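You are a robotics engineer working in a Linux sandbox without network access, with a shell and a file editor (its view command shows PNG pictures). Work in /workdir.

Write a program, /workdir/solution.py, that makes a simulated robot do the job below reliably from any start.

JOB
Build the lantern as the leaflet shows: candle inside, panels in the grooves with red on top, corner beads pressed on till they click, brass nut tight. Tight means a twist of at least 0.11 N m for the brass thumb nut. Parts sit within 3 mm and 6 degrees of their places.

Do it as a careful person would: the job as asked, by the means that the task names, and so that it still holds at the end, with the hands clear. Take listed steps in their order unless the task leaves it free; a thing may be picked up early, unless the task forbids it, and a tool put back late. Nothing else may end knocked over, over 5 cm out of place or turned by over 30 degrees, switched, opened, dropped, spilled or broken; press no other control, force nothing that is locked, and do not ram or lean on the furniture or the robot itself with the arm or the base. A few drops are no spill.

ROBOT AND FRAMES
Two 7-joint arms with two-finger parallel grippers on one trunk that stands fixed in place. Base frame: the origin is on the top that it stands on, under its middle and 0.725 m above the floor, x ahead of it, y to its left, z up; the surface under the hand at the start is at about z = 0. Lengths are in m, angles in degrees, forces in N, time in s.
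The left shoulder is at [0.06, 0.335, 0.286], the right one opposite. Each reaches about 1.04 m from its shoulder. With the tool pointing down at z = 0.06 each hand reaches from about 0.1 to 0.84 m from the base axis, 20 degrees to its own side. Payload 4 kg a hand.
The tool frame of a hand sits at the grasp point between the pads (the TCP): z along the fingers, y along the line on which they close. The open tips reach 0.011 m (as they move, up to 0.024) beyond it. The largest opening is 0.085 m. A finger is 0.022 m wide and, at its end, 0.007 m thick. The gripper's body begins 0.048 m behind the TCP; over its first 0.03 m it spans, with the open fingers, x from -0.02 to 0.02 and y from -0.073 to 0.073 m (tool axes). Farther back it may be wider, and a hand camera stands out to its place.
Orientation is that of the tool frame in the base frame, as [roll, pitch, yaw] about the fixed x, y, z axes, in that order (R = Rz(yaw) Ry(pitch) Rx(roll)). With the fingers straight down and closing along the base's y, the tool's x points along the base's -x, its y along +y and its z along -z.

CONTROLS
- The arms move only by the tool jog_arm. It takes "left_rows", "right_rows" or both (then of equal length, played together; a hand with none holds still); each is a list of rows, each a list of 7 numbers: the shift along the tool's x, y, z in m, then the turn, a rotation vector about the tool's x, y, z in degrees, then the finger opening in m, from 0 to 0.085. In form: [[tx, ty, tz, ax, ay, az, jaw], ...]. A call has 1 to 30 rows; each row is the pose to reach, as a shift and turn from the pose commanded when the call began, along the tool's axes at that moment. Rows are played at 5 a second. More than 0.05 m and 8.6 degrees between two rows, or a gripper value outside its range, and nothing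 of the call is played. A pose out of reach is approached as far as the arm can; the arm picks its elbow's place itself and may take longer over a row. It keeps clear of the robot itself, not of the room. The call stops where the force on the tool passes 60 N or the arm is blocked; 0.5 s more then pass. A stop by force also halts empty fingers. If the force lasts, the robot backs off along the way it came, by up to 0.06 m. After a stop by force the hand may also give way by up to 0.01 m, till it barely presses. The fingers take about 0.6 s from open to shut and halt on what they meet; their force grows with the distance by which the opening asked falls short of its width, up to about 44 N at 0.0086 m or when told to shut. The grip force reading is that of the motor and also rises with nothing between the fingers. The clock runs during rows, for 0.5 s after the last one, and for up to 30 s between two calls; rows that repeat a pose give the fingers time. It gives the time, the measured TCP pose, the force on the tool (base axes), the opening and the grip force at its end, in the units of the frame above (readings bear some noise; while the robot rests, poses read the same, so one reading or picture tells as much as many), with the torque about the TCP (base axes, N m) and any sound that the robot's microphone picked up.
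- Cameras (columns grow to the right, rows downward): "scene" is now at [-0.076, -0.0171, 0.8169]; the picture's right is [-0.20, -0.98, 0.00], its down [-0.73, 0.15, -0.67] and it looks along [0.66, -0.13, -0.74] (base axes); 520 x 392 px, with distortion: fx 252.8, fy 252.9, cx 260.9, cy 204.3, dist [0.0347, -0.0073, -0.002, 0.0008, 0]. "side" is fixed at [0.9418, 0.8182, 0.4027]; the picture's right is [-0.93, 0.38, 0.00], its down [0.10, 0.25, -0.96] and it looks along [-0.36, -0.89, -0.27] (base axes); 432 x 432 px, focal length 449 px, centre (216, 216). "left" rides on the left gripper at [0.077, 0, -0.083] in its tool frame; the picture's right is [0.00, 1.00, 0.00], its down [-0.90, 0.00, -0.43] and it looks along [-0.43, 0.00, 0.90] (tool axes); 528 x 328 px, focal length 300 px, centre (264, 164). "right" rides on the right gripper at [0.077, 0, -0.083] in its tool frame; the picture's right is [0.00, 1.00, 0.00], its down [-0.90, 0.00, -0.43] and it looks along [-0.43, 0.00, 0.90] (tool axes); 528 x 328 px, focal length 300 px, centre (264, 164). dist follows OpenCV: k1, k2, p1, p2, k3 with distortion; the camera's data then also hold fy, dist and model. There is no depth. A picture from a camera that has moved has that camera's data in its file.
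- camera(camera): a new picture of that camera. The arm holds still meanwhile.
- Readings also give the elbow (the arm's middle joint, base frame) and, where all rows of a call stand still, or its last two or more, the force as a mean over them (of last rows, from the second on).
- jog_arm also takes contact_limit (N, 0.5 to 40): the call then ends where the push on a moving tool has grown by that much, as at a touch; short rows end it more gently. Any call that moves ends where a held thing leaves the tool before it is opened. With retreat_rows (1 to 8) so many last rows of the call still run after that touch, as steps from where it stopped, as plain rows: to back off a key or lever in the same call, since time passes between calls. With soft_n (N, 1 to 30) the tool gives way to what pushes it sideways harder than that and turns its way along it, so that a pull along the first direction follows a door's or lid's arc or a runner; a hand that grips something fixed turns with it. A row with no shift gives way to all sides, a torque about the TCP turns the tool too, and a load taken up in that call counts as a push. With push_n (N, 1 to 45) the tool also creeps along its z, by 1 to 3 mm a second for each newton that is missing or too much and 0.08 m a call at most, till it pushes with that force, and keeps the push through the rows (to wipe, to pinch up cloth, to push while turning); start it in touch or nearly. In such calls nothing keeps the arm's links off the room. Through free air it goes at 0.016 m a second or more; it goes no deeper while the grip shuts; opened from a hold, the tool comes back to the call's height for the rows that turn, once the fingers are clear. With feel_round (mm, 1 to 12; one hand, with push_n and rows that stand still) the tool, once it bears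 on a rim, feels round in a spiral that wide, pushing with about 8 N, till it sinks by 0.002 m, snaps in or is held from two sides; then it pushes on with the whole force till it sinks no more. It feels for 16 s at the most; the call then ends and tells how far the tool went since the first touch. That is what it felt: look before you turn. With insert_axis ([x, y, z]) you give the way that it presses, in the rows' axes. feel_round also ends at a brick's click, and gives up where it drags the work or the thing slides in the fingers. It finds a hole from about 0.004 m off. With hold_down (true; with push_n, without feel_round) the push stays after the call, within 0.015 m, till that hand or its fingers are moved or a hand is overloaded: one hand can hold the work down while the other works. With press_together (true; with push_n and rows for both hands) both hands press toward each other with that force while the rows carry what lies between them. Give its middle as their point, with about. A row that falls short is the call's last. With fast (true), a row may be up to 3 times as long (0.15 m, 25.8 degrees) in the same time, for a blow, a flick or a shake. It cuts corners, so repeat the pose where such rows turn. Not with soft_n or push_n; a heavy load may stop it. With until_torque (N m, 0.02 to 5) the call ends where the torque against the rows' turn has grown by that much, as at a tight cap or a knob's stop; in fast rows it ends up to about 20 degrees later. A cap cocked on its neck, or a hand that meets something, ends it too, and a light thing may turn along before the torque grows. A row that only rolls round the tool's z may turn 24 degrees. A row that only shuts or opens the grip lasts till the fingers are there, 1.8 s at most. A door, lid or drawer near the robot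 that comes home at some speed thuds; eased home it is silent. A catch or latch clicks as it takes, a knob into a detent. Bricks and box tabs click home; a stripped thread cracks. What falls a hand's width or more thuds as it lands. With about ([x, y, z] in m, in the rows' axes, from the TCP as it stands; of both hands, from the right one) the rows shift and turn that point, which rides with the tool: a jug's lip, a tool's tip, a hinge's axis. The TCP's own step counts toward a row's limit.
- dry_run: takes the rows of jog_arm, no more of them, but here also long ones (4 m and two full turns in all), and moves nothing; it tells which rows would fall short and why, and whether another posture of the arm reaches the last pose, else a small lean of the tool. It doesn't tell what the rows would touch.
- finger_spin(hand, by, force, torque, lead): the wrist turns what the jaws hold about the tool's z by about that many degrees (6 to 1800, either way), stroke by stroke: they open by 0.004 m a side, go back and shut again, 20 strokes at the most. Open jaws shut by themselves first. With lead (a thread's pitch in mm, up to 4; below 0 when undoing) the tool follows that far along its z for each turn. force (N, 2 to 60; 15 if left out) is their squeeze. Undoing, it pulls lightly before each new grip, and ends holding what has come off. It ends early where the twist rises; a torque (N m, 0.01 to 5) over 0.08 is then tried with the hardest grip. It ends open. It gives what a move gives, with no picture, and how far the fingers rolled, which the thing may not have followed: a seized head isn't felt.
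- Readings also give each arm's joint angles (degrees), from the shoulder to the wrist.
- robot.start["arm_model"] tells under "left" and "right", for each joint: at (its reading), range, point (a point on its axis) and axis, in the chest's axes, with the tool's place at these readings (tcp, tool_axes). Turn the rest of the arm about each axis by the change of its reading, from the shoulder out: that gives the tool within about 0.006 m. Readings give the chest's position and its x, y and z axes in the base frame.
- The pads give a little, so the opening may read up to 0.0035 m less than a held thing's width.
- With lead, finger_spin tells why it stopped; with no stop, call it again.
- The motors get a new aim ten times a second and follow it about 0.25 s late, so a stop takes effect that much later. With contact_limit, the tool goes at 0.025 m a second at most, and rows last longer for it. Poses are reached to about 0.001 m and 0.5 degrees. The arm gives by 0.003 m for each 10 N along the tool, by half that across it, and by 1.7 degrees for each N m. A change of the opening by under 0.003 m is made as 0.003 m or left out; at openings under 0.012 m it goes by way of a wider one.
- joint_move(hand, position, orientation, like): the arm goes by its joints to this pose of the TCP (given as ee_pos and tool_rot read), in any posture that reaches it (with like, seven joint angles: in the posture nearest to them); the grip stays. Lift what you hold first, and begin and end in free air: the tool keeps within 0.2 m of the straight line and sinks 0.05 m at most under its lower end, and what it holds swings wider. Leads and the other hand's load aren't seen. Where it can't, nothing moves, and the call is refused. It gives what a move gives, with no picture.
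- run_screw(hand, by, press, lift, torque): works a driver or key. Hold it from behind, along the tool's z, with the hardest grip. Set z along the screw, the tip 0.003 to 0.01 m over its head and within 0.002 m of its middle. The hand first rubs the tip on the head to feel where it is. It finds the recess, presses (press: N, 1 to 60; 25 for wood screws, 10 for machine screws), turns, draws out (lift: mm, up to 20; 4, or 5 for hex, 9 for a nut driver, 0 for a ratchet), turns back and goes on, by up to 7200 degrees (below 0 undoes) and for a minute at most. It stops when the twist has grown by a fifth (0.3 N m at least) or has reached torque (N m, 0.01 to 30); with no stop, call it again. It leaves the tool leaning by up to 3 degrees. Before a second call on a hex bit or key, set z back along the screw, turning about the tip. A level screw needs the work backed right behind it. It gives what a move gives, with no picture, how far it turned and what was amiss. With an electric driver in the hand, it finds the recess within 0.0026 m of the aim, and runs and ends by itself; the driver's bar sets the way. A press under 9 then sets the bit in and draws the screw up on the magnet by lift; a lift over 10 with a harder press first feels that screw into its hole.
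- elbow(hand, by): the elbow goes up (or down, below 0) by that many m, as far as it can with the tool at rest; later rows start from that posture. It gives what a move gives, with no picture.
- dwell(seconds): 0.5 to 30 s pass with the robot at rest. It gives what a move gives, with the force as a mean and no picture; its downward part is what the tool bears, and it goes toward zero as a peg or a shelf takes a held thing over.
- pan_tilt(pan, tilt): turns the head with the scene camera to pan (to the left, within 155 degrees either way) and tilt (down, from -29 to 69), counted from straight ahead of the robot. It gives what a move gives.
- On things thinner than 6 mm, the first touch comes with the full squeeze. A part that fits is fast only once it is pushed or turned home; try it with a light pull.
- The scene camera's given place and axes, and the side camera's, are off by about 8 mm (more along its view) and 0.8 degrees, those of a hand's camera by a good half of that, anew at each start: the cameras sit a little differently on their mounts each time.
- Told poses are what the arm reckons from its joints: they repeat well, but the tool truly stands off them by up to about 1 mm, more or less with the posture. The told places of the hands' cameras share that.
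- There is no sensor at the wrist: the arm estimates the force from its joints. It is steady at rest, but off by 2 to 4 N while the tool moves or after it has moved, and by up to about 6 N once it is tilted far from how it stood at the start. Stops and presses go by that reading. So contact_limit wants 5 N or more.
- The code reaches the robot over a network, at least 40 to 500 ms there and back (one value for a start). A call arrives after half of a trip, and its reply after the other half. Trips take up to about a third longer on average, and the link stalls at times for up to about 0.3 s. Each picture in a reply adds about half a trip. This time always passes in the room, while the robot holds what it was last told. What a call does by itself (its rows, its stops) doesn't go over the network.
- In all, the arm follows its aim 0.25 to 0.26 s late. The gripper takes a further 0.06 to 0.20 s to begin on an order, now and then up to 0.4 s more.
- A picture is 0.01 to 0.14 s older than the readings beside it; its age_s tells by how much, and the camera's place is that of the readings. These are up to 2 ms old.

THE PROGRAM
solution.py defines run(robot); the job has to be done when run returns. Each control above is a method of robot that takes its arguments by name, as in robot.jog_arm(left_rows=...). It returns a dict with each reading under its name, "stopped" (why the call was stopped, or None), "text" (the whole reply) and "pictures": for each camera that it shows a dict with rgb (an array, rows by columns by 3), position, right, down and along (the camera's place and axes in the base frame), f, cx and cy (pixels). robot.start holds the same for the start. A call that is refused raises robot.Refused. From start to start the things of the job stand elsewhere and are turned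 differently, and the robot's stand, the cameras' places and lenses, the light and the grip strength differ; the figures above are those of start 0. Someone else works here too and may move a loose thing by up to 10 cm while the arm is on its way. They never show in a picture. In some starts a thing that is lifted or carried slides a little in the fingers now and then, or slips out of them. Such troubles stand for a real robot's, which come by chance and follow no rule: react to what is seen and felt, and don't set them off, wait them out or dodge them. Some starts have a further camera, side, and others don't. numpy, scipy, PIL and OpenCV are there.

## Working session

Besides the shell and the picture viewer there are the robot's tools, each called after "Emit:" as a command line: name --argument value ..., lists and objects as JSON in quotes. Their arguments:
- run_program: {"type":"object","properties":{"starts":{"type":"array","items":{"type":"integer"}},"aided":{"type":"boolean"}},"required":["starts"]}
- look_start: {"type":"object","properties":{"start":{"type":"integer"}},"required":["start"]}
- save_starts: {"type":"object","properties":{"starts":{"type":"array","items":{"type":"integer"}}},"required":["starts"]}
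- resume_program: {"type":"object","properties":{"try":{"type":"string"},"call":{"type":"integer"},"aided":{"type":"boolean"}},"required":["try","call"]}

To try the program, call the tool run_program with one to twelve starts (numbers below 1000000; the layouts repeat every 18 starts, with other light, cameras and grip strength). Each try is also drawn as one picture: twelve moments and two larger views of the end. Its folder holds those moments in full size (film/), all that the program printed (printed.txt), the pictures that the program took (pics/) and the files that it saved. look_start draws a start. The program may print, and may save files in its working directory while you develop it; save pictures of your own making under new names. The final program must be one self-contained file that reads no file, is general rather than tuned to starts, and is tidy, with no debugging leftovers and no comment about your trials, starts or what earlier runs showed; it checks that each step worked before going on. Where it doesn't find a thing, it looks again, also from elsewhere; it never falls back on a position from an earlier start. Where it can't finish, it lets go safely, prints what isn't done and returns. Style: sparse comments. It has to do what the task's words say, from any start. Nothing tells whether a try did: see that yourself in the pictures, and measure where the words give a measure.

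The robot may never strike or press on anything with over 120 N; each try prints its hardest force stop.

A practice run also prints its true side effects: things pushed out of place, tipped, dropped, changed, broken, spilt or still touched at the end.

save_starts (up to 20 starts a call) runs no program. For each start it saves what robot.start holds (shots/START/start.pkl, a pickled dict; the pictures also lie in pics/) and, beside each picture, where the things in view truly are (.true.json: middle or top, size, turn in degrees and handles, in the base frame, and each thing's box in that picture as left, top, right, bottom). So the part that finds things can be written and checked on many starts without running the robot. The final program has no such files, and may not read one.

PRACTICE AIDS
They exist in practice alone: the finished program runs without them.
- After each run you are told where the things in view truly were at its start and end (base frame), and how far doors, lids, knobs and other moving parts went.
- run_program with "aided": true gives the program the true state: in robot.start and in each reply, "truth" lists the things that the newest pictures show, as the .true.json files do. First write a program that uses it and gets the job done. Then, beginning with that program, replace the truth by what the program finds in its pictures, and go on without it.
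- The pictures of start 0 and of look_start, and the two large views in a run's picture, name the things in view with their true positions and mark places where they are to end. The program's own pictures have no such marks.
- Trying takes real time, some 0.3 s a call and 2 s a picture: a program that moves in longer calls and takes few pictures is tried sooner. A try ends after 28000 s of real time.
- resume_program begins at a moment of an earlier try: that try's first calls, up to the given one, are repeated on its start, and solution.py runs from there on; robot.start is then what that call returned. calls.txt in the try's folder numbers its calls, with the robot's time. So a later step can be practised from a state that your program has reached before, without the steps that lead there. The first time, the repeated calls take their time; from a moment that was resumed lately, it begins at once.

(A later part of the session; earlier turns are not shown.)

```bash
cd /workdir && cat src/30_view.py src/35_find.py
```

```text
# ---------------------------------------------------------------- pictures and model fitting

def sample(image, uv):
    """The image's values at a table of pixel positions."""
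    if not uv.size:
        return np.zeros((*uv.shape[:-1], *image.shape[2:]))
    return cv2.remap(image, uv.astype(np.float32), None, cv2.INTER_LINEAR, borderMode=cv2.BORDER_REPLICATE)


def hidden(eye, points, things):
    """Which points these (shape, pose) pairs hide from the eye."""
    mask = np.zeros(len(points), bool)
    for shape, T in things:
        back = inv(T)
        mask |= shape.hides(apply(back, eye), apply(back, points), -0.5 * MM)
    return mask


class View:
    def __init__(self, picture, hand):
        self.rgb = np.ascontiguousarray(picture["rgb"])
        self.img = cv2.GaussianBlur(self.rgb.astype(np.float32), (0, 0), 0.6)
        self.f, self.centre = picture["f"], np.array([picture["cx"], picture["cy"]]) - 0.5
        self.size = np.array(self.rgb.shape[1::-1])
        self.hand, self.opening = hand, hand.opening
        told = pose(picture["position"], np.c_[picture["right"], picture["down"], picture["along"]])
        u, _, vt = np.linalg.svd(told[:3, :3])
        told[:3, :3] = u @ vt
        self.told = told @ inv(MOUNT)

    @property
    def tool(self):
        return pose(self.hand.offset - self.hand.bias) @ self.told

    @property
    def cam(self):
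        return self.tool @ self.hand.mount

    def pixels(self, local):
        return local[..., :2] / np.maximum(local[..., 2:], 1e-4) * self.f + self.centre

    def project(self, points):
        return self.pixels(apply(inv(self.cam), points))

    def scale(self, point):
        return self.f / np.linalg.norm(point - self.cam[:3, 3])

    def inside(self, uv, margin=0):
        return np.all((uv >= margin) & (uv <= self.size - 1 - margin), -1)

    def colours(self, uv):
        return sample(self.img, uv)

    def cover(self, things):
        """The pixels that these (shape, pose) pairs cover."""
        mask = np.zeros(self.rgb.shape[:2], np.uint8)
        for shape, T in things:
            for solid in shape.solids:
                uv = np.clip(self.project(apply(T, solid)), -2000, 2000)
                cv2.fillConvexPoly(mask, cv2.convexHull(np.round(uv * 8).astype(np.int32)), 1, shift=3)
        return mask

    def shows(self, points, others=()):
        """Which points are in the picture and behind neither the fingers nor other things."""
        things = [(fingers(round(self.opening / MM)), self.tool), *others]
        return self.inside(self.project(points), 3) & ~hidden(self.cam[:3, 3], points, things)


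def outline(view, shape, T, spacing=4.0):
    """Points on the edges that a shape shows (in its own frame), their outward normals in the picture,
    and whether each is on the silhouette."""
    local = inv(view.cam) @ T
    eye = inv(local)[:3, 3]
    sight = unit(eye - shape.a)
    f1, f2 = (sight * shape.n1).sum(1), (sight * shape.n2).sum(1)
    rim = (f1 > 0) != (f2 > 0)
    use = np.flatnonzero(rim | (shape.sharp & (np.minimum(f1, f2) > 0.12)))
    ua, ub = (view.pixels(apply(local, e[use])) for e in (shape.a, shape.b))
    length = np.minimum(np.linalg.norm(ub - ua, axis=1), 600)
    count = np.where(length > 1.0, np.maximum(length // spacing - 1, 1), 0).astype(int)
    row = np.repeat(np.arange(len(use)), count)
    part = (np.arange(len(row)) - np.repeat(np.cumsum(count) - count, count) + 1) / (count[row] + 1)
    edge = use[row]
    points = shape.a[edge] + part[:, None] * (shape.b[edge] - shape.a[edge])
    normals = unit((ub - ua)[row]) @ np.array([[0, 1], [-1, 0]])
    out = view.pixels(apply(local, points + MM * unit(shape.n1 + shape.n2)[edge])) - view.pixels(apply(local, points))
    normals *= np.where((out * normals).sum(1) < 0, -1, 1)[:, None]
    seen = ~shape.hides(eye, points)
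    return points[seen], normals[seen], rim[edge][seen]


def edge_profiles(view, shape, uv, normals, rim, steps):
    """Edge strength along each normal. A shape's tone is the colour direction in which it stands out."""
    along = normals @ np.array([[0, 1], [-1, 0]])
    span = np.r_[steps[0] - 1, steps[0] - 0.5, steps, steps[-1] + 0.5, steps[-1] + 1]
    line = uv[:, None] + span[None, :, None] * normals[:, None]
    colour = sum(view.colours(line + k * along[:, None]) for k in (-1.0, 0, 1.0)) / 3
    change = colour[:, :-4] - colour[:, 4:]
    strength = np.linalg.norm(change, axis=2)
    if shape.tone is not None:
        strength[rim] = np.maximum(change[rim] @ unit(np.array(shape.tone, float)), 0)
    return strength


def find_edges(view, shape, uv, normals, rim, reach):
    steps = np.arange(-reach - 0.5, reach + 0.6, 0.5)
    g = edge_profiles(view, shape, uv, normals, rim, steps)
    left, mid, right = g[:, :-2], g[:, 1:-1], g[:, 2:]
    score = np.where((mid >= left) & (mid > right), np.sqrt(mid), 0) * np.exp(-0.7 * (steps[1:-1] / reach) ** 2)
    best, rows = score.argmax(1), np.arange(len(g))
    a, b, c = left[rows, best], mid[rows, best], right[rows, best]
    offset = steps[1:-1][best] + 0.25 * np.clip((a - c) / np.minimum(a - 2 * b + c, -1e-6), -1, 1)
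    return offset, np.where(score[rows, best] > 0, np.clip((b - 5) / 15, 0, 1), 0)


class Fit:
    """Fits parameters so that modelled edges meet those in the pictures.

    `scene(x)` lists (view, shape, pose, things that may hide it); `spread` is the prior of x."""

    def __init__(self, scene, spread, reaches=(8, 5, 3, 2, 2), x=None):
        spread = np.array(spread, float)
        self.x = np.zeros(len(spread)) if x is None else np.array(x, float)
        for reach in reaches:
            marks = [self.measure(*term, reach) for term in scene(self.x)]
            trust = np.concatenate([m[3] for m in marks])

            def misses(x):
                return np.concatenate([((view.project(apply(T, m[0])) - m[2]) * m[1]).sum(1)
                                       for (view, _, T, _), m in zip(scene(x), marks)])

            miss = misses(self.x)
            J = np.array([misses(self.x + 1e-3 * d) - miss for d in np.diag(spread)]).T * 1e3
            step, left = np.zeros(len(spread)), miss
            for scale in (reach, reach / 2, reach / 3, reach / 4):
                weight = 0.5 * trust / (1 + (left / scale) ** 2) ** 2
                H = J.T @ (J * weight[:, None]) + np.eye(len(spread))
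                step = -np.linalg.solve(H, J.T @ (weight * miss) + self.x / spread)
                left = miss + J @ step
            self.x = self.x + step * spread
        hit = trust * np.exp(-0.5 * (left / 0.9) ** 2)
        self.hits = np.split(hit, np.cumsum([len(m[3]) for m in marks])[:-1])
        self.count, self.quality = len(hit), hit.sum() / max(len(hit), 8)

    @staticmethod
    def measure(view, shape, T, others, reach):
        points, normals, rim = outline(view, shape, T)
        seen = view.shows(apply(T, points), others)
        points, normals, rim = points[seen], normals[seen], rim[seen]
        uv = view.project(apply(T, points))
        offset, trust = find_edges(view, shape, uv, normals, rim, reach)
        return points, normals, uv + offset[:, None] * normals, trust




# ---------------------------------------------------------------- finding things

DIRECTIONS = np.arange(12) * np.pi / 6


class Thing:
    def __init__(self, kind, T, score=1.0):
        self.kind, self.T, self.score = kind, T, score
        self.fast, self.lost_at = False, None

    @property
    def middle(self):
        return apply(self.T, Z * self.kind.middle)


def bodies(things):
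    return [(thing.kind.shape, thing.T) for thing in things]


def mat_colour(views):
    pixels = np.vstack([view.img[::3, ::3].reshape(-1, 3) for view in views])
    low, high = np.percentile(pixels[:, 2], (80, 93))
    return np.median(pixels[(pixels[:, 2] >= low) & (pixels[:, 2] <= high)], 0)


@functools.lru_cache(12)
def colour_classes(view):
    r, g, b = np.moveaxis(np.log((view.img + 6) / (view.hand.mat + 6)), 2, 0).astype(np.float32)
    odds = {name: (1 + sum(((c - m) / s) ** 2 for c, m, s in zip((g, r - g, b - g), mean, spread)) / 12) ** -7.5
            / np.float32(np.prod(spread) ** 0.7) for name, (mean, spread) in COLOURS.items()}
    total = sum(odds.values()) + 0.02
    return {name: (p / total).astype(np.float32) for name, p in odds.items()}


def likeness(view, colours):
    return sum(colour_classes(view)[name] for name in colours)


@functools.lru_cache(12)
def clear_pixels(view):
    mask = 1 - cv2.dilate(view.cover([(fingers(round(view.opening / MM)), view.tool)]), np.ones((3, 3), np.uint8))
    mask[[0, -1]] = mask[:, [0, -1]] = 0
    return mask.astype(np.float32)


@functools.lru_cache(8)
def edge_maps(view, kind, slack):
    """For each direction, where an edge is near: first any edge, then one with the kind's colour behind it."""
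    gx, gy = (cv2.Sobel(view.img, cv2.CV_32F, dx, 1 - dx, scale=0.25) for dx in (1, 0))
    xx, xy, yy = (gx * gx).sum(2), (gx * gy).sum(2), (gy * gy).sum(2)
    like, disc = likeness(view, kind.colours), cv2.getStructuringElement(cv2.MORPH_ELLIPSE, (2 * slack + 1,) * 2)
    plain, own = [], []
    for c, s in zip(np.cos(DIRECTIONS).tolist(), np.sin(DIRECTIONS).tolist()):
        across = np.maximum(c * c * xx + 2 * c * s * xy + s * s * yy, 0)
        edge = np.clip((np.sqrt(across) - np.sqrt(np.maximum(xx + yy - across, 0)) - 3) / 15, 0, 1) * clear_pixels(view)
        plain.append(edge)
        own.append(edge * (0.2 + 0.8 * cv2.warpAffine(like, np.array([[1, 0, 2 * c], [0, 1, 2 * s]]), view.size)))
    maps = [cv2.blur(cv2.dilate(m, disc), disc.shape) * clear_pixels(view) for m in plain + own]
    return np.stack(maps).reshape(-1)


def sweep(views, kind, T, shifts, slack, others):
    """How well the kind's outline at T, shifted over the table, meets edges in the pictures."""
    total, count = np.zeros(len(shifts)), np.zeros(len(shifts))
    for view in views:
        points, normals, rim = outline(view, kind.shape, T, max(4, slack * view.scale(T[:3, 3]) * 2))
        points = apply(T, points)
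        seen = ~hidden(view.cam[:3, 3], points, others)
        uv = view.project(points[seen] + shifts[:, None])
        u, v = np.moveaxis(np.clip(uv + 0.5, 0, view.size - 1).astype(int), 2, 0)
        layer = np.round(np.arctan2(normals[:, 1], normals[:, 0]) / DIRECTIONS[1]).astype(int) % 12 + 12 * rim
        maps = edge_maps(view, kind, max(1, round(slack * view.scale(T[:3, 3] * (1, 1, 0)) * 0.7)))
        total += maps[(layer[seen] * view.size[1] + v) * view.size[0] + u].sum(1)
        count += clear_pixels(view)[v, u].sum(1)
    return total / (count + 8)


def refine(views, kind, T, others=(), reaches=(4, 3, 2, 2), spread=(0.004, 0.08)):
    """Fits a thing's pose; its score tells how well edges and colour agree."""
    centre = pose(apply(T, Z * kind.middle))
    moved = lambda x: centre @ nudge(x) @ inv(centre) @ T
    fit = Fit(lambda x: [(view, kind.shape, moved(x), others) for view in views], np.repeat(spread, 3), reaches)
    T, like, area = moved(fit.x), 0.0, 30.0
    for view in views:
        eye = view.cam[:3, 3]
        nearer = [(s, P) for s, P in others if np.linalg.norm(P[:3, 3] - eye) < np.linalg.norm(T[:3, 3] - eye)]
        mask = view.cover([(kind.shape, T)]) * (1 - view.cover(nearer)) * clear_pixels(view)
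        like, area = like + (mask * likeness(view, kind.colours)).sum(), area + mask.sum()
    thing = Thing(kind, T, fit.quality * fit.count / (fit.count + 6) * min(1.0, like / area / 0.5))
    thing.fit = fit
    return thing


def stances(kind, levels):
    """The poses in which a thing may rest, with its middle over the origin."""
    for tilt in kind.tilts:
        if kind.sides:
            yaws = np.arange(0, 360 / kind.sides, 6 if kind.radius > 0.03 else 15)
        else:
            yaws = np.arange(0, 360, 360 if tilt % 180 == 0 else 45 if tilt < 45 else 20)
        for yaw in yaws:
            T = turn(Z, yaw) @ turn(Y, tilt) @ shift(z=-kind.middle)
            lowest = apply(T, kind.shape.points)[:, 2].min()
            yield from (shift(z=level - lowest) @ T for level in levels)


def match(views, kind, spot, radius, levels, others=(), keep=4):
    """The best fit of a thing of this kind within the radius of a spot."""
    slack = max(1.5 * MM, 0.06 * kind.radius)
    steps = np.arange(-(radius // slack), radius // slack + 1) * slack
    shifts = np.array([(x, y, 0) for x in steps for y in steps if np.hypot(x, y) <= radius])
    views = [view for view in views if view.inside(view.project([*spot[:2], levels[0]]), -radius * view.scale(spot))]
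    found = []
    for T in stances(kind, levels):
        T = shift(*spot[:2]) @ T
        scores = sweep(views, kind, T, shifts, slack, others)
        found.append((scores.max(), pose(shifts[scores.argmax()]) @ T))
    found.sort(key=lambda item: -item[0])
    best = [T for _, T in found[:keep]] + [next(T for _, T in found if tilt_of(T) < 1)]
    reaches = (8, 5, 3, 2, 2) if slack > 2 * MM else (4, 3, 2, 2)
    return max((refine(views, kind, T, others, reaches) for T in best),
               key=lambda thing: thing.score + 0.04 * (tilt_of(thing.T) < 8))


def spots(views, kind, area, known, count):
    """Places where the kind's colour gathers and is not due to known things."""
    cell = 3 * MM
    grid = np.stack(np.meshgrid(*(np.arange(*span, cell) for span in area)), -1)
    layers = []
    for z in {POST: (0.05, 0.09, 0.12), PANEL: (0.08, 0.11)}.get(kind, [MAT_TOP + kind.middle]):
        like = seen = 0
        for view in views:
            uv = view.project(np.dstack([grid, np.full(grid.shape[:2], z)]))
            free = clear_pixels(view) * (1 - cv2.dilate(view.cover(bodies(known)), np.ones((5, 5), np.uint8)))
            like, seen = like + sample(likeness(view, kind.colours) * free, uv), seen + sample(free, uv)
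        layers.append(like / (seen + 0.3))
    layer, size = np.min(layers, 0), min(kind.radius, 0.03 if kind is PANEL else 1) / cell
    score = cv2.GaussianBlur(layer, (0, 0), size / 2.5) - 0.7 * cv2.GaussianBlur(layer, (0, 0), size * 1.2)
    found = []
    while len(found) < count and score.max() > 0.04:
        spot = grid.reshape(-1, 2)[score.argmax()]
        score[np.linalg.norm(grid - spot, axis=2) < 1.3 * size * cell + 0.004] = 0
        found.append(np.r_[spot, MAT_TOP])
    return found


def find(views, kind, area, known, levels, count=1, least=0.5):
    """Up to `count` things of this kind, the surest first."""
    found = []
    while len(found) < count:
        tried = []
        for spot in spots(views, kind, area, known + found, 7):
            radius = 0.032 if kind in (POST, PANEL) else max(0.012, 0.4 * kind.radius)
            thing = match(views, kind, spot, radius, levels, bodies(known + found))
            if all(np.linalg.norm(thing.middle - other.middle) > 0.015 for other in known + found):
                tried.append(thing)
                if thing.score > least + 0.1:
                    break
        if not tried or max(thing.score for thing in tried) < least:
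            break
        found.append(max(tried, key=lambda thing: thing.score))
    return found
```

```bash
cd /workdir && cat src/40_hand.py src/50_plan.py
```

```text
# ---------------------------------------------------------------- hands

class Trouble(Exception):
    """A step went wrong and may be tried again."""


class Stuck(Exception):
    """The job cannot go on."""


class Hand:
    def __init__(self, robot, side):
        self.robot, self.side = robot, side
        self.sign = 1 if side == "left" else -1
        self.shoulder = np.array([0.06, 0.335 * self.sign, 0.286])
        self.mount, self.offset, self.offsets, self.mat = MOUNT.copy(), np.zeros(3), [], None
        self.bias, self.knack, self.clicks = np.zeros(3), np.zeros(3), 0
        self.read(robot.start)
        self.aim, self.jaw = self.at.copy(), 0.085
        self.load = self.held = None
        self.shunned = []

    def read(self, reply):
        self.reply = reply
        get = lambda name: reply[f"{self.side}_{name}"]
        turned = Rotation.from_euler("xyz", get("tool_rot"), degrees=True).as_matrix()
        self.at, self.elbow = pose(get("ee_pos") - self.bias, turned), np.array(get("elbow"))
        self.force, self.twist, self.opening = np.array(get("contact_force")), get("wrist_torque")[2], get("opening")
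        self.flipped = get("joint angles")[5] < 0
        self.clicks += any(word in line for line in reply["text"].splitlines() if line.startswith("heard")
                           for word in ("snap", "click"))

    def order(self, control, **arguments):
        try:
            self.read(getattr(self.robot, control)(**arguments))
        except self.robot.Refused as refusal:
            raise Trouble(f"a move was refused ({refusal})")
        return self.reply["stopped"]

    def look(self):
        view = View(self.robot.camera(camera=self.side)["pictures"][self.side], self)
        if len(self.offsets) < 8:
            self.offsets.append(self.at[:3, 3] + self.bias - view.told[:3, 3])
            self.offset = np.mean(self.offsets, 0)
        return view

    def bearing(self, T):
        x, y, _ = T[:3, 3] - self.shoulder
        return np.degrees(np.arctan2(y, x))

    def posture(self, T):
        """With the elbow up: how much further the arm could reach, and the forearm's direction."""
        wrist = apply(T, -WRIST * Z)
        stretch, line = np.linalg.norm(wrist - self.shoulder), unit(wrist - self.shoulder)
        droop = np.arccos(np.clip((FOREARM ** 2 + stretch ** 2 - UPPER_ARM ** 2) / (2 * FOREARM * stretch), -1, 1))
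        forearm = line * np.cos(droop) + unit(line * line[2] - Z) * np.sin(droop)
        return min(0.714 - stretch, 0.55 * (wrist[2] - FOREARM * forearm[2] - 0.41)), forearm

    def strain(self, T):
        """How awkward a pose is for the arm; infinite beyond its limits."""
        spare, forearm = self.posture(T)
        if spare < 0 or np.linalg.norm(apply(T, -WRIST * Z) - self.shoulder) < 0.27:
            return np.inf
        x, y, z = forearm @ T[:3, :3]
        bend, roll = np.degrees([np.arccos(z), np.arctan2(y, x)])
        upright = wrap(yaw_of(T @ FLIP) - self.bearing(T) + 180)
        if not 25 < bend < 108 or max(abs(roll), abs(upright)) > 150 or abs(roll - upright) > 110:
            return np.inf
        failures = sum(gap(P, T) < 0.012 and np.abs(P - T).max() < 0.4 for P in self.shunned)
        return (max(0.044 - spare, 0) / 0.04) ** 2 + (roll / 140) ** 4 + 1.5 * failures

    def within_reach(self, T, pivot, spare=0.0):
        """The pose, leant outwards about the pivot as far as the arm needs."""
        axis = unit(np.cross(pivot - self.shoulder, Z))
        leant = (pose(pivot) @ turn(axis, angle) @ pose(-pivot) @ T for angle in range(46))
        return next((P for P in leant if self.posture(P)[0] > spare), T)

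    def swivel(self):
        """How far the elbow has swung off its highest place."""
        line = unit(apply(self.at, -WRIST * Z) - self.shoulder)
        arm, up = self.elbow - self.shoulder, unit(Z - line * line[2])
        return np.degrees(np.arctan2(abs(arm @ np.cross(up, line)), arm @ up))

    def heading(self, T):
        """The tool's yaw, counted the way round that the wrist allows."""
        middle = self.bearing(T) + self.sign * 176
        return middle + wrap(yaw_of(T @ FLIP) - middle)

    def path(self, start, end, step=0.045):
        yaws = self.heading(start), self.heading(end)
        if abs(yaws[1] - yaws[0]) > 345:
            yaws = yaws[0], yaws[0] + wrap(yaws[1] - yaws[0])
        leans = [rotvec(turn(Z, -yaw) @ T @ FLIP) for yaw, T in zip(yaws, (start, end))]
        swing = abs(yaws[1] - yaws[0]) + np.linalg.norm(leans[1] - leans[0])
        count = int(np.ceil(max(gap(start, end) / step, swing / 8.2, 1) - 1e-6))
        mix = lambda a, b, s: a + (b - a) * s
        return [flat(mix(start[:3, 3], end[:3, 3], s), mix(*yaws, s)) @ nudge([0, 0, 0, *np.radians(mix(*leans, s))])
                @ FLIP for s in np.arange(1, count + 1) / count]

    def track(self, *corners, step):
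        legs = [(a, b) for a, b in zip(corners, corners[1:]) if not np.allclose(a, b)]
        return [corners[0], *(T for leg in legs for T in self.path(*leg, step))]

    def play(self, poses, jaw, **options):
        rows = [[*map(float, (inv(self.aim) @ T)[:3, 3]), *map(float, rotvec(inv(self.aim) @ T)), float(jaw)]
                for T in poses]
        stopped, self.jaw = self.order("jog_arm", **{self.side + "_rows": rows}, **options), jaw
        adrift = gap(self.at, poses[-1]) > 4 * MM and np.linalg.norm(self.force) < 6
        self.aim = self.at.copy() if stopped or adrift else poses[-1]
        if self.load and (self.opening < self.load.kind.width - 2.5 * MM or "left the tool" in (stopped or "")):
            self.load.lost_at, name, self.load = self.at[:3, 3], self.load.kind.name, None
            raise Trouble(f"the {name} left the fingers")
        return stopped

    def move(self, *targets, jaw=None, step=0.045, rest=0, **options):
        """Goes through the targets in straight lines; returns why it stopped early, if it did."""
        poses = [self.aim]
        for target in targets or [self.aim]:
            poses += self.path(poses[-1], target, step)
        poses = poses[1:] + [poses[-1]] * rest
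        for first in range(0, len(poses), 30):
            stopped = self.play(poses[first:first + 30], self.jaw if jaw is None else jaw, **options)
            if stopped:
                return stopped
        return None

    def go(self, *targets, **options):
        """A move that should meet nothing."""
        stopped = self.move(*targets, **options)
        if stopped or gap(self.at, targets[-1]) > 6 * MM:
            raise Trouble(f"the {self.side} arm did not get there ({stopped or 'out of reach'})")

    def swing(self, *targets, jaw=None):
        """A long move, in legs between which the elbow is put up again."""
        poses = self.track(self.aim, *targets, step=0.045)[1:] or [targets[-1]]
        while poses:
            if self.swivel() > 20:
                self.order("elbow", hand=self.side, by=0.3)
            count = next((k for k, T in enumerate(poses) if angle_between(self.aim, T) > 75), len(poses))
            self.go(*poses[:count], jaw=jaw, step=0.046)
            poses = poses[count:]

    def unwind(self):
        """Brings a wrist that has bent over backwards into its first posture."""
        self.move(shift(z=max(0.36 - self.aim[2, 3], 0)) @ self.aim)
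        self.order("joint_move", hand=self.side, position=[0.45, 0.3 * self.sign, 0.36], orientation=[180, 0, 180],
                   like=self.robot.start[f"{self.side}_joint angles"])
        self.aim = self.at.copy()

    def settle(self, target, point, within=0.65 * MM):
        """Works off what friction leaves between the target and a point that rides with the tool."""
        for _ in range(3):
            miss = apply(target, point) - apply(self.at, point)
            if np.hypot(*miss[:2]) < within and abs(miss[2]) < 1.2 * MM:
                break
            self.go(pose(miss * np.clip(1 - 0.5 * MM / np.linalg.norm(miss), 0.5, 1)) @ self.aim)
        self.aim = target.copy()


# ---------------------------------------------------------------- planning

class Room:
    """The mat and what stands on it, as obstacles for a hand."""

    def __init__(self, base, things):
        self.base = base
        self.points = np.vstack([apply(thing.T, thing.kind.shape.cloud) for thing in things]
                                + [apply(thing.T, EAVES.cloud) for thing in things if thing.kind is FRAME])

    def floor(self, points, margin=2 * MM):
        return MAT_TOP * np.all(np.abs(apply(inv(self.base), points)[..., :2]) < MAT_HALF + margin, -1)

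    def clearance(self, shape, T):
        corners = apply(T, shape.points)
        near = np.all((self.points > corners.min(0) - 0.02) & (self.points < corners.max(0) + 0.02), 1)
        return shape.distance(apply(inv(T), self.points[near]))

    def cost(self, hand, T, width, opening, rise, margin=2.2 * MM):
        """The price of working at this pose and rising straight from it."""
        cost = max(hand.strain(T), hand.strain(shift(z=rise) @ T))
        if np.isinf(cost):
            return cost
        shut, wide = gripper(round(width / MM)), gripper(round(opening / MM))
        corners = np.vstack([apply(T, shut.points), apply(T, wide.points)])
        if (corners[:, 2] - self.floor(corners)).min() < 1.4 * MM:
            return np.inf
        clearance = self.clearance(wide, T)
        if clearance < margin:
            return np.inf
        # The leaflet stands between the mat and the robot.
        overhang = max(self.base[0, 3] - MAT_HALF[0] - corners[corners[:, 2] < 0.28, 0].min(initial=1), 0)
        return cost + 2 * max(1 - clearance / 0.012, 0) ** 2 + (overhang / 0.05) ** 2 + (tilt_of(T @ FLIP) / 50) ** 4

    def free_spots(self, near, radius):
        """Places on the mat with room round them, the best first."""
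        grid = [apply(self.base, (x, y, 0)) * (1, 1, 0) + Z * MAT_TOP
                for x in np.arange(-0.09, 0.1, 0.03) for y in np.arange(-0.36, 0.37, 0.04)]
        room = np.array([np.hypot(*(self.points - p)[:, :2].T).min() for p in grid]) - radius
        order = np.argsort([0.05 * np.linalg.norm(p - near) - min(r, 0.07) for p, r in zip(grid, room)])
        return [grid[k] for k in order if room[k] > 0.018]


Plan = collections.namedtuple("Plan", "cost hand grasp opening start goal final", defaults=[False])


@functools.lru_cache(None)
def grasps(kind, pitches):
    """Tool poses in the thing's frame, each with its price and opening, the plainest first."""
    options = []
    for pitch, side, back, spare in itertools.product(pitches, (0, -4, 4), (0, 2.5, 5, 7.5), (14, 8)):
        depth = kind.depth - back * MM - 0.011 * abs(np.sin(np.radians(pitch))) * (abs(pitch) < 25)
        if depth > -1.6 * MM and not (side and (kind.sides or kind is NUT and not pitch)):
            grasp = shift(z=kind.hold) @ FLIP @ turn(Y, pitch) @ shift(side * MM, 0, depth - tip(kind.width))
            cost = 0.8 * (abs(pitch) / 12) ** 0.8 + abs(side) / 4 + back / 3 + (14 - spare) / 5
            options.append((cost, grasp, kind.width + spare * MM))
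    return sorted(options, key=lambda option: option[0])


def spins(kind, T):
    """The poses that look the same as T and leave the fingers about level."""
    if not kind.sides:
        T = pose(T[:3, 3]) @ turn(Z, np.degrees(np.arctan2(T[1, 2], T[0, 2]))) @ turn(Y, tilt_of(T))
    poses = np.array([T @ turn(Z, angle) for angle in range(0, 360, 360 // (kind.sides or 24))])
    return poses[np.abs(poses[:, 2, 1]) < (0.6 if kind.sides else 0.25)]


def plan(room, hands, kind, start, goal, pitches, stroke=0.0):
    """The best way to move a thing from start to goal in one grasp, or None."""
    best = None
    ends = (spins(kind, start), 0.03), (spins(kind, goal), max(stroke + 0.012, 0.03))
    for cost, grasp, opening in grasps(kind, pitches):
        if best and cost > best.cost:
            break
        steep = [(poses[(poses @ grasp)[:, 2, 2] < -0.55], rise) for poses, rise in ends]
        for hand in hands if all(len(poses) for poses, _ in steep) else ():
            total, chosen = cost, []
            for poses, rise in steep:
                prices = [room.cost(hand, T @ grasp, kind.width, opening, rise) for T in poses]
                total += min(prices)
                chosen.append(poses[np.argmin(prices)])
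                if total >= (best.cost if best else np.inf):
                    break
            else:
                best = Plan(total, hand, grasp, opening, *chosen)
    return best


STEEP = (0, -8, 8, -15, 15, -22, 22)
SLANTED = STEEP + tuple(sign * pitch for pitch in (36, 45, 54, 70, 80, 90, 100, 110, 120, 135) for sign in (-1, 1))


def resting(kind, spot, yaw=0.0, tilt=0.0):
    """A pose just above the mat, with the middle over the spot."""
    T = turn(Z, yaw) @ turn(Y, tilt) @ shift(z=-kind.middle)
    return pose(spot) @ shift(z=MM - apply(T, kind.shape.points)[:, 2].min()) @ T


def route(room, hands, thing, goal):
    """The next move for a thing: to the goal if it can, else to a better stance on the mat; or None."""
    kind = thing.kind
    direct = plan(room, hands, kind, thing.T, goal, (0,) if kind is NUT else STEEP, kind.stroke)
    if direct:
        return direct._replace(final=True)
    places = room.free_spots(thing.middle, kind.radius)[:8]
    for spot in places:
        upright = plan(room, hands, kind, thing.T, resting(kind, spot), SLANTED)
        if upright:
            return upright
    for spot in places:
        options = []
        for yaw in range(0, 360, 30):
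            lying = resting(kind, spot, yaw, 90)
            second = plan(room, hands, kind, shift(z=-MM) @ lying, resting(kind, spot), (-45, 45, -36, 36, -54, 54))
            first = second and plan(room, hands, kind, thing.T, lying, SLANTED)
            if first:
                options.append(first._replace(cost=first.cost + second.cost))
        if options:
            return min(options, key=lambda option: option.cost)
    return None
```

```bash
cd /workdir && sed -n 1,300p src/60_job.py
```

```text
# ---------------------------------------------------------------- the job

KIT = {FRAME: 1, ROOF: 1, PANEL: 4, POST: 4, CANDLE: 1, BEAD: 4, NUT: 1}
TWIST, PITCH = 0.2, 1 * MM


def steps(base):
    """The leaflet's steps: each part and its place."""
    at = lambda x, y, z, yaw=0: base @ flat(np.array([x, y, z]) * MM, yaw)
    return [(CANDLE, at(0, 0, 0)), *((POST, at(*c, 0)) for c in CORNERS),
            *((PANEL, at(*side)) for side in ((0, -52, 0), (52, 0, 0, 90), (-52, 0, 0, 90), (0, 52, 0))),
            (FRAME, at(0, 0, 110)), *((BEAD, at(*c, 120)) for c in CORNERS), (ROOF, at(0, 0, 120)),
            (NUT, at(0, 0, 160))]


def height_of(thing):
    z = apply(thing.T, thing.kind.shape.points)[:, 2]
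    return z.min(), z.max()


def misfit(thing, goal):
    """How far a part is off its place where it is held, as a shift and an angle."""
    kind, off = thing.kind, inv(goal) @ thing.T
    yaw = abs(wrap(yaw_of(off), 360 / kind.sides)) if kind.sides else 0
    return apply(off, Z * kind.hold) - Z * kind.hold, max(tilt_of(off), yaw)


def in_place(thing, goal):
    off, angle = misfit(thing, goal)
    return np.hypot(*off[:2]) < 2.8 * MM and abs(off[2]) < 3.5 * MM and angle < 5


def on_its_way(thing, goal):
    """Whether a part is partly in its place already."""
    off, angle = misfit(thing, goal)
    return np.hypot(*off[:2]) < 2.5 * MM and off[2] < thing.kind.stroke and angle < 15


def likeliest(centre, missed, play):
    """The spot near the centre that is most likely over a hole which these spots missed."""
    span = np.arange(-20, 21) * min(play / 2, 0.2 * MM)
    grid = centre + np.stack(np.meshgrid(span, span, 0), -1).reshape(-1, 3)
    odds = (1 + ((grid - centre) ** 2).sum(1) / (1.4 * MM) ** 2) ** -2
    for spot in missed:
        odds *= 1 - 0.7 * np.exp(-0.5 * ((grid - spot) ** 2).sum(1) / play ** 2)
    return grid[odds.argmax()]


class Job:
    def __init__(self, robot):
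        self.robot = robot
        self.hands = [Hand(robot, "left"), Hand(robot, "right")]
        self.active, self.base = self.hands[0], None
        self.fixed, self.loose, self.placed = [], [], []
        self.todo = steps(np.eye(4))

    def others(self, *without):
        return [thing for thing in self.fixed + self.placed + self.loose if thing not in without]

    def room(self, *without):
        return Room(self.base, self.others(*without))

    # ------------------------------------------------------------ moving about

    def overhead(self, hand, target):
        """Goes to a high pose by a high path."""
        up = hand.within_reach(shift(z=max(0.33 - hand.aim[2, 3], 0)) @ hand.aim, hand.aim[:3, 3], 0.014)
        hand.swing(up, hand.within_reach(target, target[:3, 3], 0.014), jaw=0.085)

    def park(self, hand):
        self.overhead(hand, down((0.5, 0.5 * hand.sign, 0.33), 180))

    def use(self, hand):
        if self.active is not hand:
            self.park(self.active)
        self.active = hand
        if hand.flipped and not hand.load:
            hand.unwind()

    def travel(self, hand, target, jaw=None):
        """Up, across at the least height that clears everything, and down."""
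        self.use(hand)
        room = self.room(hand.load)
        parts = [(gripper(round(max(hand.opening, jaw or 0) / MM)), np.eye(4))]
        if hand.load:
            parts += [(hand.load.kind.shape, shift(z=slid) @ hand.held) for slid in (0, hand.load.kind.slack)]
        foot = max((apply(T, shape.points) for shape, T in parts), key=lambda points: points[:, 2].max())
        foot = Z * foot[:, 2].max()
        bottom = lambda T: min(apply(T @ P, shape.points)[:, 2].min() for shape, P in parts)
        reachable = lambda T: hand.within_reach(T, apply(T, foot))
        far = np.hypot(*(target - hand.aim)[:2, 3]) > 0.06
        most_lean = 10 if abs(hand.heading(target) - hand.heading(hand.aim)) > 20 else 25 if far else 180
        for height in np.arange(0.085 if far else 0.025, 0.26, 0.012):
            first, last = (shift(z=max(height - bottom(T), 0)) @ T for T in (hand.aim, target))
            level = [down(T[:3, 3], yaw_of(T @ FLIP)) for T in (first, last) if tilt_of(T @ FLIP) > most_lean]
            across = list(map(reachable, hand.track(first, *level, last, step=0.02)))
            if all(bottom(T) > 0.02 and room.clearance(shape, T @ P) > 0.012 for T in across for shape, P in parts):
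                break
        hand.swing(*map(reachable, hand.track(hand.aim, first, *level, last, target, step=0.04)[1:] or [target]), jaw=jaw)

    # ------------------------------------------------------------ looking

    def survey(self, hand, x, lean, ys):
        self.use(hand)
        views = []
        for y in ys:
            self.overhead(hand, down((x, y, 0.31), 180, lean))
            views.append(hand.look())
        return views

    def sweep_table(self, hand, row):
        x, lean = ((0.56, 20), (0.46, 14), (0.6, 30))[row % 3]
        ys = (0.46, 0.26, 0.06) if hand.sign > 0 else (-0.42, -0.2, 0.02)
        return self.survey(hand, x, lean, np.array(ys) + 0.07 * hand.sign * (row % 2))

    def viewpoint(self, hand, room, target, yaw, lean=0.0, distance=0.16):
        """The nearest free pose from which the hand's camera sees the target, or None."""
        T = down((0, 0, 0), yaw, lean)
        eye, ray = apply(T, MOUNT[:3, 3]), (T @ MOUNT)[:3, :3] @ unit(np.array([0, -0.05, 1]))
        for d in np.arange(distance, 0.37, 0.02):
            P = hand.within_reach(pose(target - eye - ray * d) @ T, target, 0.024)
            if np.isfinite(room.cost(hand, P, 0.085, 0.085, 0, 0.016)) and P[2, 3] > 0.085:
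                return P
        return None

    def calibrate(self, hand, views):
        """Finds the base, then fits it and the camera's mount to views from all round."""
        hand.mat = mat_colour(views)
        guess = self.base
        for row in range(1, 4):
            if guess is None:
                found = [thing for view in views for thing in find([view], BASE, ((0.3, 0.8), (-0.4, 0.4)), [], [MAT_TOP])
                         if thing.score > 0.6 and thing.fit.count > 80]
                if found:
                    T = max(found, key=lambda thing: thing.score).T
                    guess = flat((*T[:2, 3], BASE_TOP), wrap(yaw_of(T), 90))
                else:
                    views = self.sweep_table(hand, row)
        if guess is None:
            raise Trouble("the base was not found")
        room, views = Room(guess, [Thing(BASE, guess)]), []
        ahead = hand.bearing(guess) + 180
        for yaw, lean, distance in ((0, 0, 0.25), (60, 18, 0.27), (120, -10, 0.22), (60, -12, 0.3),
                                    (-60, 18, 0.23), (-120, 0, 0.27), (-60, -15, 0.23)):
            T = self.viewpoint(hand, room, guess[:3, 3], ahead + yaw * hand.sign, lean, distance)
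            if T is not None:
                hand.swing(hand.within_reach(shift(z=max(0.16 - T[2, 3], 0)) @ T, T[:3, 3], 0.014))
                views.append(hand.look())

        def scene(x):
            hand.mount = MOUNT @ nudge(x[:6])
            return [(view, BASE.shape, pose(x[6:9]) @ guess @ turn(Z, np.degrees(x[9])), ()) for view in views]

        fit = Fit(scene, [0.005] * 3 + [0.015] * 3 + [0.008, 0.008, 0.0004, 0.04], (16, 12, 8, 5, 3, 2, 2))
        if fit.quality < 0.55:
            raise Trouble(f"the {hand.side} camera could not be checked against the base")
        hand.base = scene(fit.x)[0][2]
        note('cal', hand.side, fit.quality, len(views), hand.base[:3, 3] * 1e3, yaw_of(hand.base), fit.x[:6] * 1e3, hand.offset * 1e3)

    def take_stock(self, views, least):
        """Adds the parts that are not yet known; tells whether all are."""
        for margin in (0.015, 0.13):
            area = [(c - half - margin, c + half + margin) for c, half in zip(self.base[:2, 3], MAT_HALF)]
            for kind, count in KIT.items():
                count -= sum(thing.kind is kind for thing in self.others())
                levels = [MAT_TOP + 2 * MM * (kind is POST)] if kind in RACKS else [0, MAT_TOP]
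                self.loose += find(views, kind, area, self.others(), levels, count, least - 0.12 * (kind is POST))
        return len(self.loose + self.placed) == sum(KIT.values())

    def search_table(self, views=(), first_row=0):
        views = list(views)
        for row in range(first_row, 4):
            if views and self.take_stock(views, 0.6 - 0.05 * row):
                return
            views = views[-6:] + [view for hand in sorted(self.hands, key=lambda hand: hand is not self.active)
                                  for view in self.sweep_table(hand, row)]
        self.take_stock(views, 0.45)

    def prepare(self):
        left, right = self.hands
        views = []
        for hand in (right, left):
            views += self.sweep_table(hand, 0)
            self.calibrate(hand, views[-3:])
            self.base = flat((*hand.base[:2, 3], BASE_TOP), yaw_of(hand.base))
        self.base = flat((*(left.base + right.base)[:2, 3] / 2, BASE_TOP), (yaw_of(left.base) + yaw_of(right.base)) / 2)
        for hand in self.hands:
            hand.bias = (hand.base - self.base)[:3, 3]
            hand.at, hand.aim = pose(-hand.bias) @ hand.at, pose(-hand.bias) @ hand.aim
        self.fixed = [Thing(BASE, self.base)]
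        self.search_table(views, 1)
        self.fixed += [Thing(RACKS[thing.kind], flat((*thing.T[:2, 3], MAT_TOP), yaw_of(self.base)))
                       for thing in self.loose if thing.kind in RACKS]

    def look_round(self, hand, thing, yaw, distance=0.16):
        """Two views of a thing from different sides."""
        room, others = self.room(), bodies(self.others(thing))
        target = apply(thing.T, Z * (thing.kind.middle + thing.kind.hold) / 2)
        crown, options = apply(thing.T, thing.kind.shape.cloud), {}
        crown = crown[crown[:, 2] > crown[:, 2].max() - 5 * MM]
        for offset in (45, -45, 20, -20, 75, -75, 105, -105, 135, -135, 180):
            T = self.viewpoint(hand, room, target, yaw + offset, distance=distance)
            if T is None or len(options) == 2 or any(abs(wrap(offset - taken)) < 55 for taken in options):
                continue
            if hidden(apply(T, MOUNT[:3, 3]), crown, others).mean() < 0.3:
                options[offset] = T
        if not options:
            raise Trouble(f"there is no clear view of the {thing.kind.name}")
        views = []
        for T in sorted(options.values(), key=lambda T: abs(hand.heading(T) - hand.heading(hand.aim))):
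            self.travel(hand, T, 0.085)
            views.append(hand.look())
        return views

    def measure(self, thing, views, anew):
        """The thing as these views show it, near where it is thought to be."""
        kind, others = thing.kind, bodies(self.others(thing))
        fits = [refine(views, kind, thing.T, others, (6, 4, 3, 2, 2))]
        if anew or fits[0].score < 0.55:
            level = height_of(thing)[0]
            levels = [0, MAT_TOP] + [level] * int(level > MAT_TOP + MM)
            fits.append(match(views, kind, thing.middle, 0.012, levels, others))
        best = max(fits, key=lambda fit: fit.score)
        if not kind.sides and tilt_of(best.T) < 14:
            upright = refine(views, kind, pose(best.middle - Z * kind.middle), others, spread=(0.004, 1e-4))
            on_edge = len(set(self.room().floor(apply(best.T, kind.shape.points)))) > 1
            if upright.score > best.score - (0.03 if on_edge else 0.12):
                best = upright
        note("seen", kind.name, round(best.score, 2), best.middle * 1e3, tilt_of(best.T), [round(h.mean(), 2) for h in best.fit.hits if len(h)])
        return best

    def find_again(self, hand, thing, goal):
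        """Looks round the place where a thing was lost, then all over the table."""
        kind, spot = thing.kind, thing.middle if thing.lost_at is None else thing.lost_at
        self.loose.remove(thing)
        x, y = np.clip(spot[0] - 0.02, 0.42, 0.62), spot[1]
        views = self.survey(hand, x, 20, (y - 0.06, y + 0.06))
        landed = refine(views, kind, goal, bodies(self.others()))
        if landed.score > 0.6:
            self.loose.append(landed)
        else:
            area = [(c - 0.15, c + 0.15) for c in spot[:2]]
            levels = [0, MAT_TOP, self.base[2, 3], *([self.base[2, 3] + 0.12] * any(t.kind is FRAME for t in self.placed))]
            self.loose += find(views, kind, area, self.others(), levels, 1, 0.55)
        if len(self.loose + self.placed) < sum(KIT.values()):
            self.search_table()

    def measure_load(self, hand):
        """Sees how the thing now sits in the fingers."""
        kind, view = hand.load.kind, hand.look()
        pivot, sag = shift(z=tip(kind.width) - 0.012), inv(hand.at)[:3, :3] @ -Z
        others = bodies(self.others(hand.load))

        def held(x, slid):
            return pose(sag * (slid + x[0])) @ pivot @ nudge(x[1:]) @ inv(pivot) @ hand.held

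        spread = [3 * MM, 0.7 * MM, 0.15 * MM, 0.2 * MM, 0.002, 0.03 if kind.sides else 0.01, 0.002]
        fits = {slid: Fit(lambda x: [(view, kind.shape, view.tool @ held(x, slid), others)], spread, (6, 4, 3, 2))
                for slid in np.arange(-3 * MM, kind.slack + MM, 3 * MM)}
        slid = max(fits, key=lambda slid: fits[slid].quality - min(4 * abs(slid), 0.05))
        note("load", kind.name, slid, fits[slid].x * 1e3, [round(f.quality, 2) for f in fits.values()], fits[slid].count)
        if fits[slid].quality > 0.4:
            hand.held = held(fits[slid].x, slid)

    # ------------------------------------------------------------ handling

    def clear_of(self, thing, T, opening):
        """The tool pose raised till the fingertips are over the thing."""
        lowest = apply(T, gripper(round(opening / MM)).solids[0])[:, 2].min()
        return shift(z=height_of(thing)[1] + 0.012 - lowest) @ T

    def grip(self, thing, move, views):
        """Closes the fingers on the thing after a last look; tells whether it was still there."""
        kind, hand = thing.kind, move.hand
        above = self.clear_of(thing, move.start @ move.grasp, move.opening)
        self.travel(hand, hand.within_reach(above, thing.middle), move.opening)
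        seen = self.measure(thing, views + [hand.look()], anew=False)
        last = seen.fit.hits[-1]
        if last.sum() < 0.3 * len(last) - 2 or np.linalg.norm(seen.middle - thing.middle) > 2.5 * MM:
            return False
        if kind.sides:
            start = seen.T @ inv(thing.T) @ move.start
        else:
            start = pose(seen.middle - thing.middle) @ move.start
        grasp, thing.T = start @ move.grasp, seen.T
        if hand.move(shift(z=3 * MM) @ grasp, step=0.004, contact_limit=7):
            raise Trouble(f"the fingers met something at the {kind.name}")
        hand.go(grasp)
        hand.settle(grasp, Z * tip(kind.width))
        off = inv(hand.at) @ grasp
        hand.move(jaw=0)
        if abs(hand.opening - kind.width) > 2 * MM:
            raise Trouble(f"the {kind.name} is not gripped right")
        hand.load, hand.held = thing, shift(off[0, 3], 0, off[2, 3]) @ turn(Y, rotvec(off)[1]) @ inv(move.grasp)
        return True

    def lower(self, hand, target, step=MM, over=1.5 * MM):
        """Feels its way down to the target; returns how far above it the hand ends."""
```

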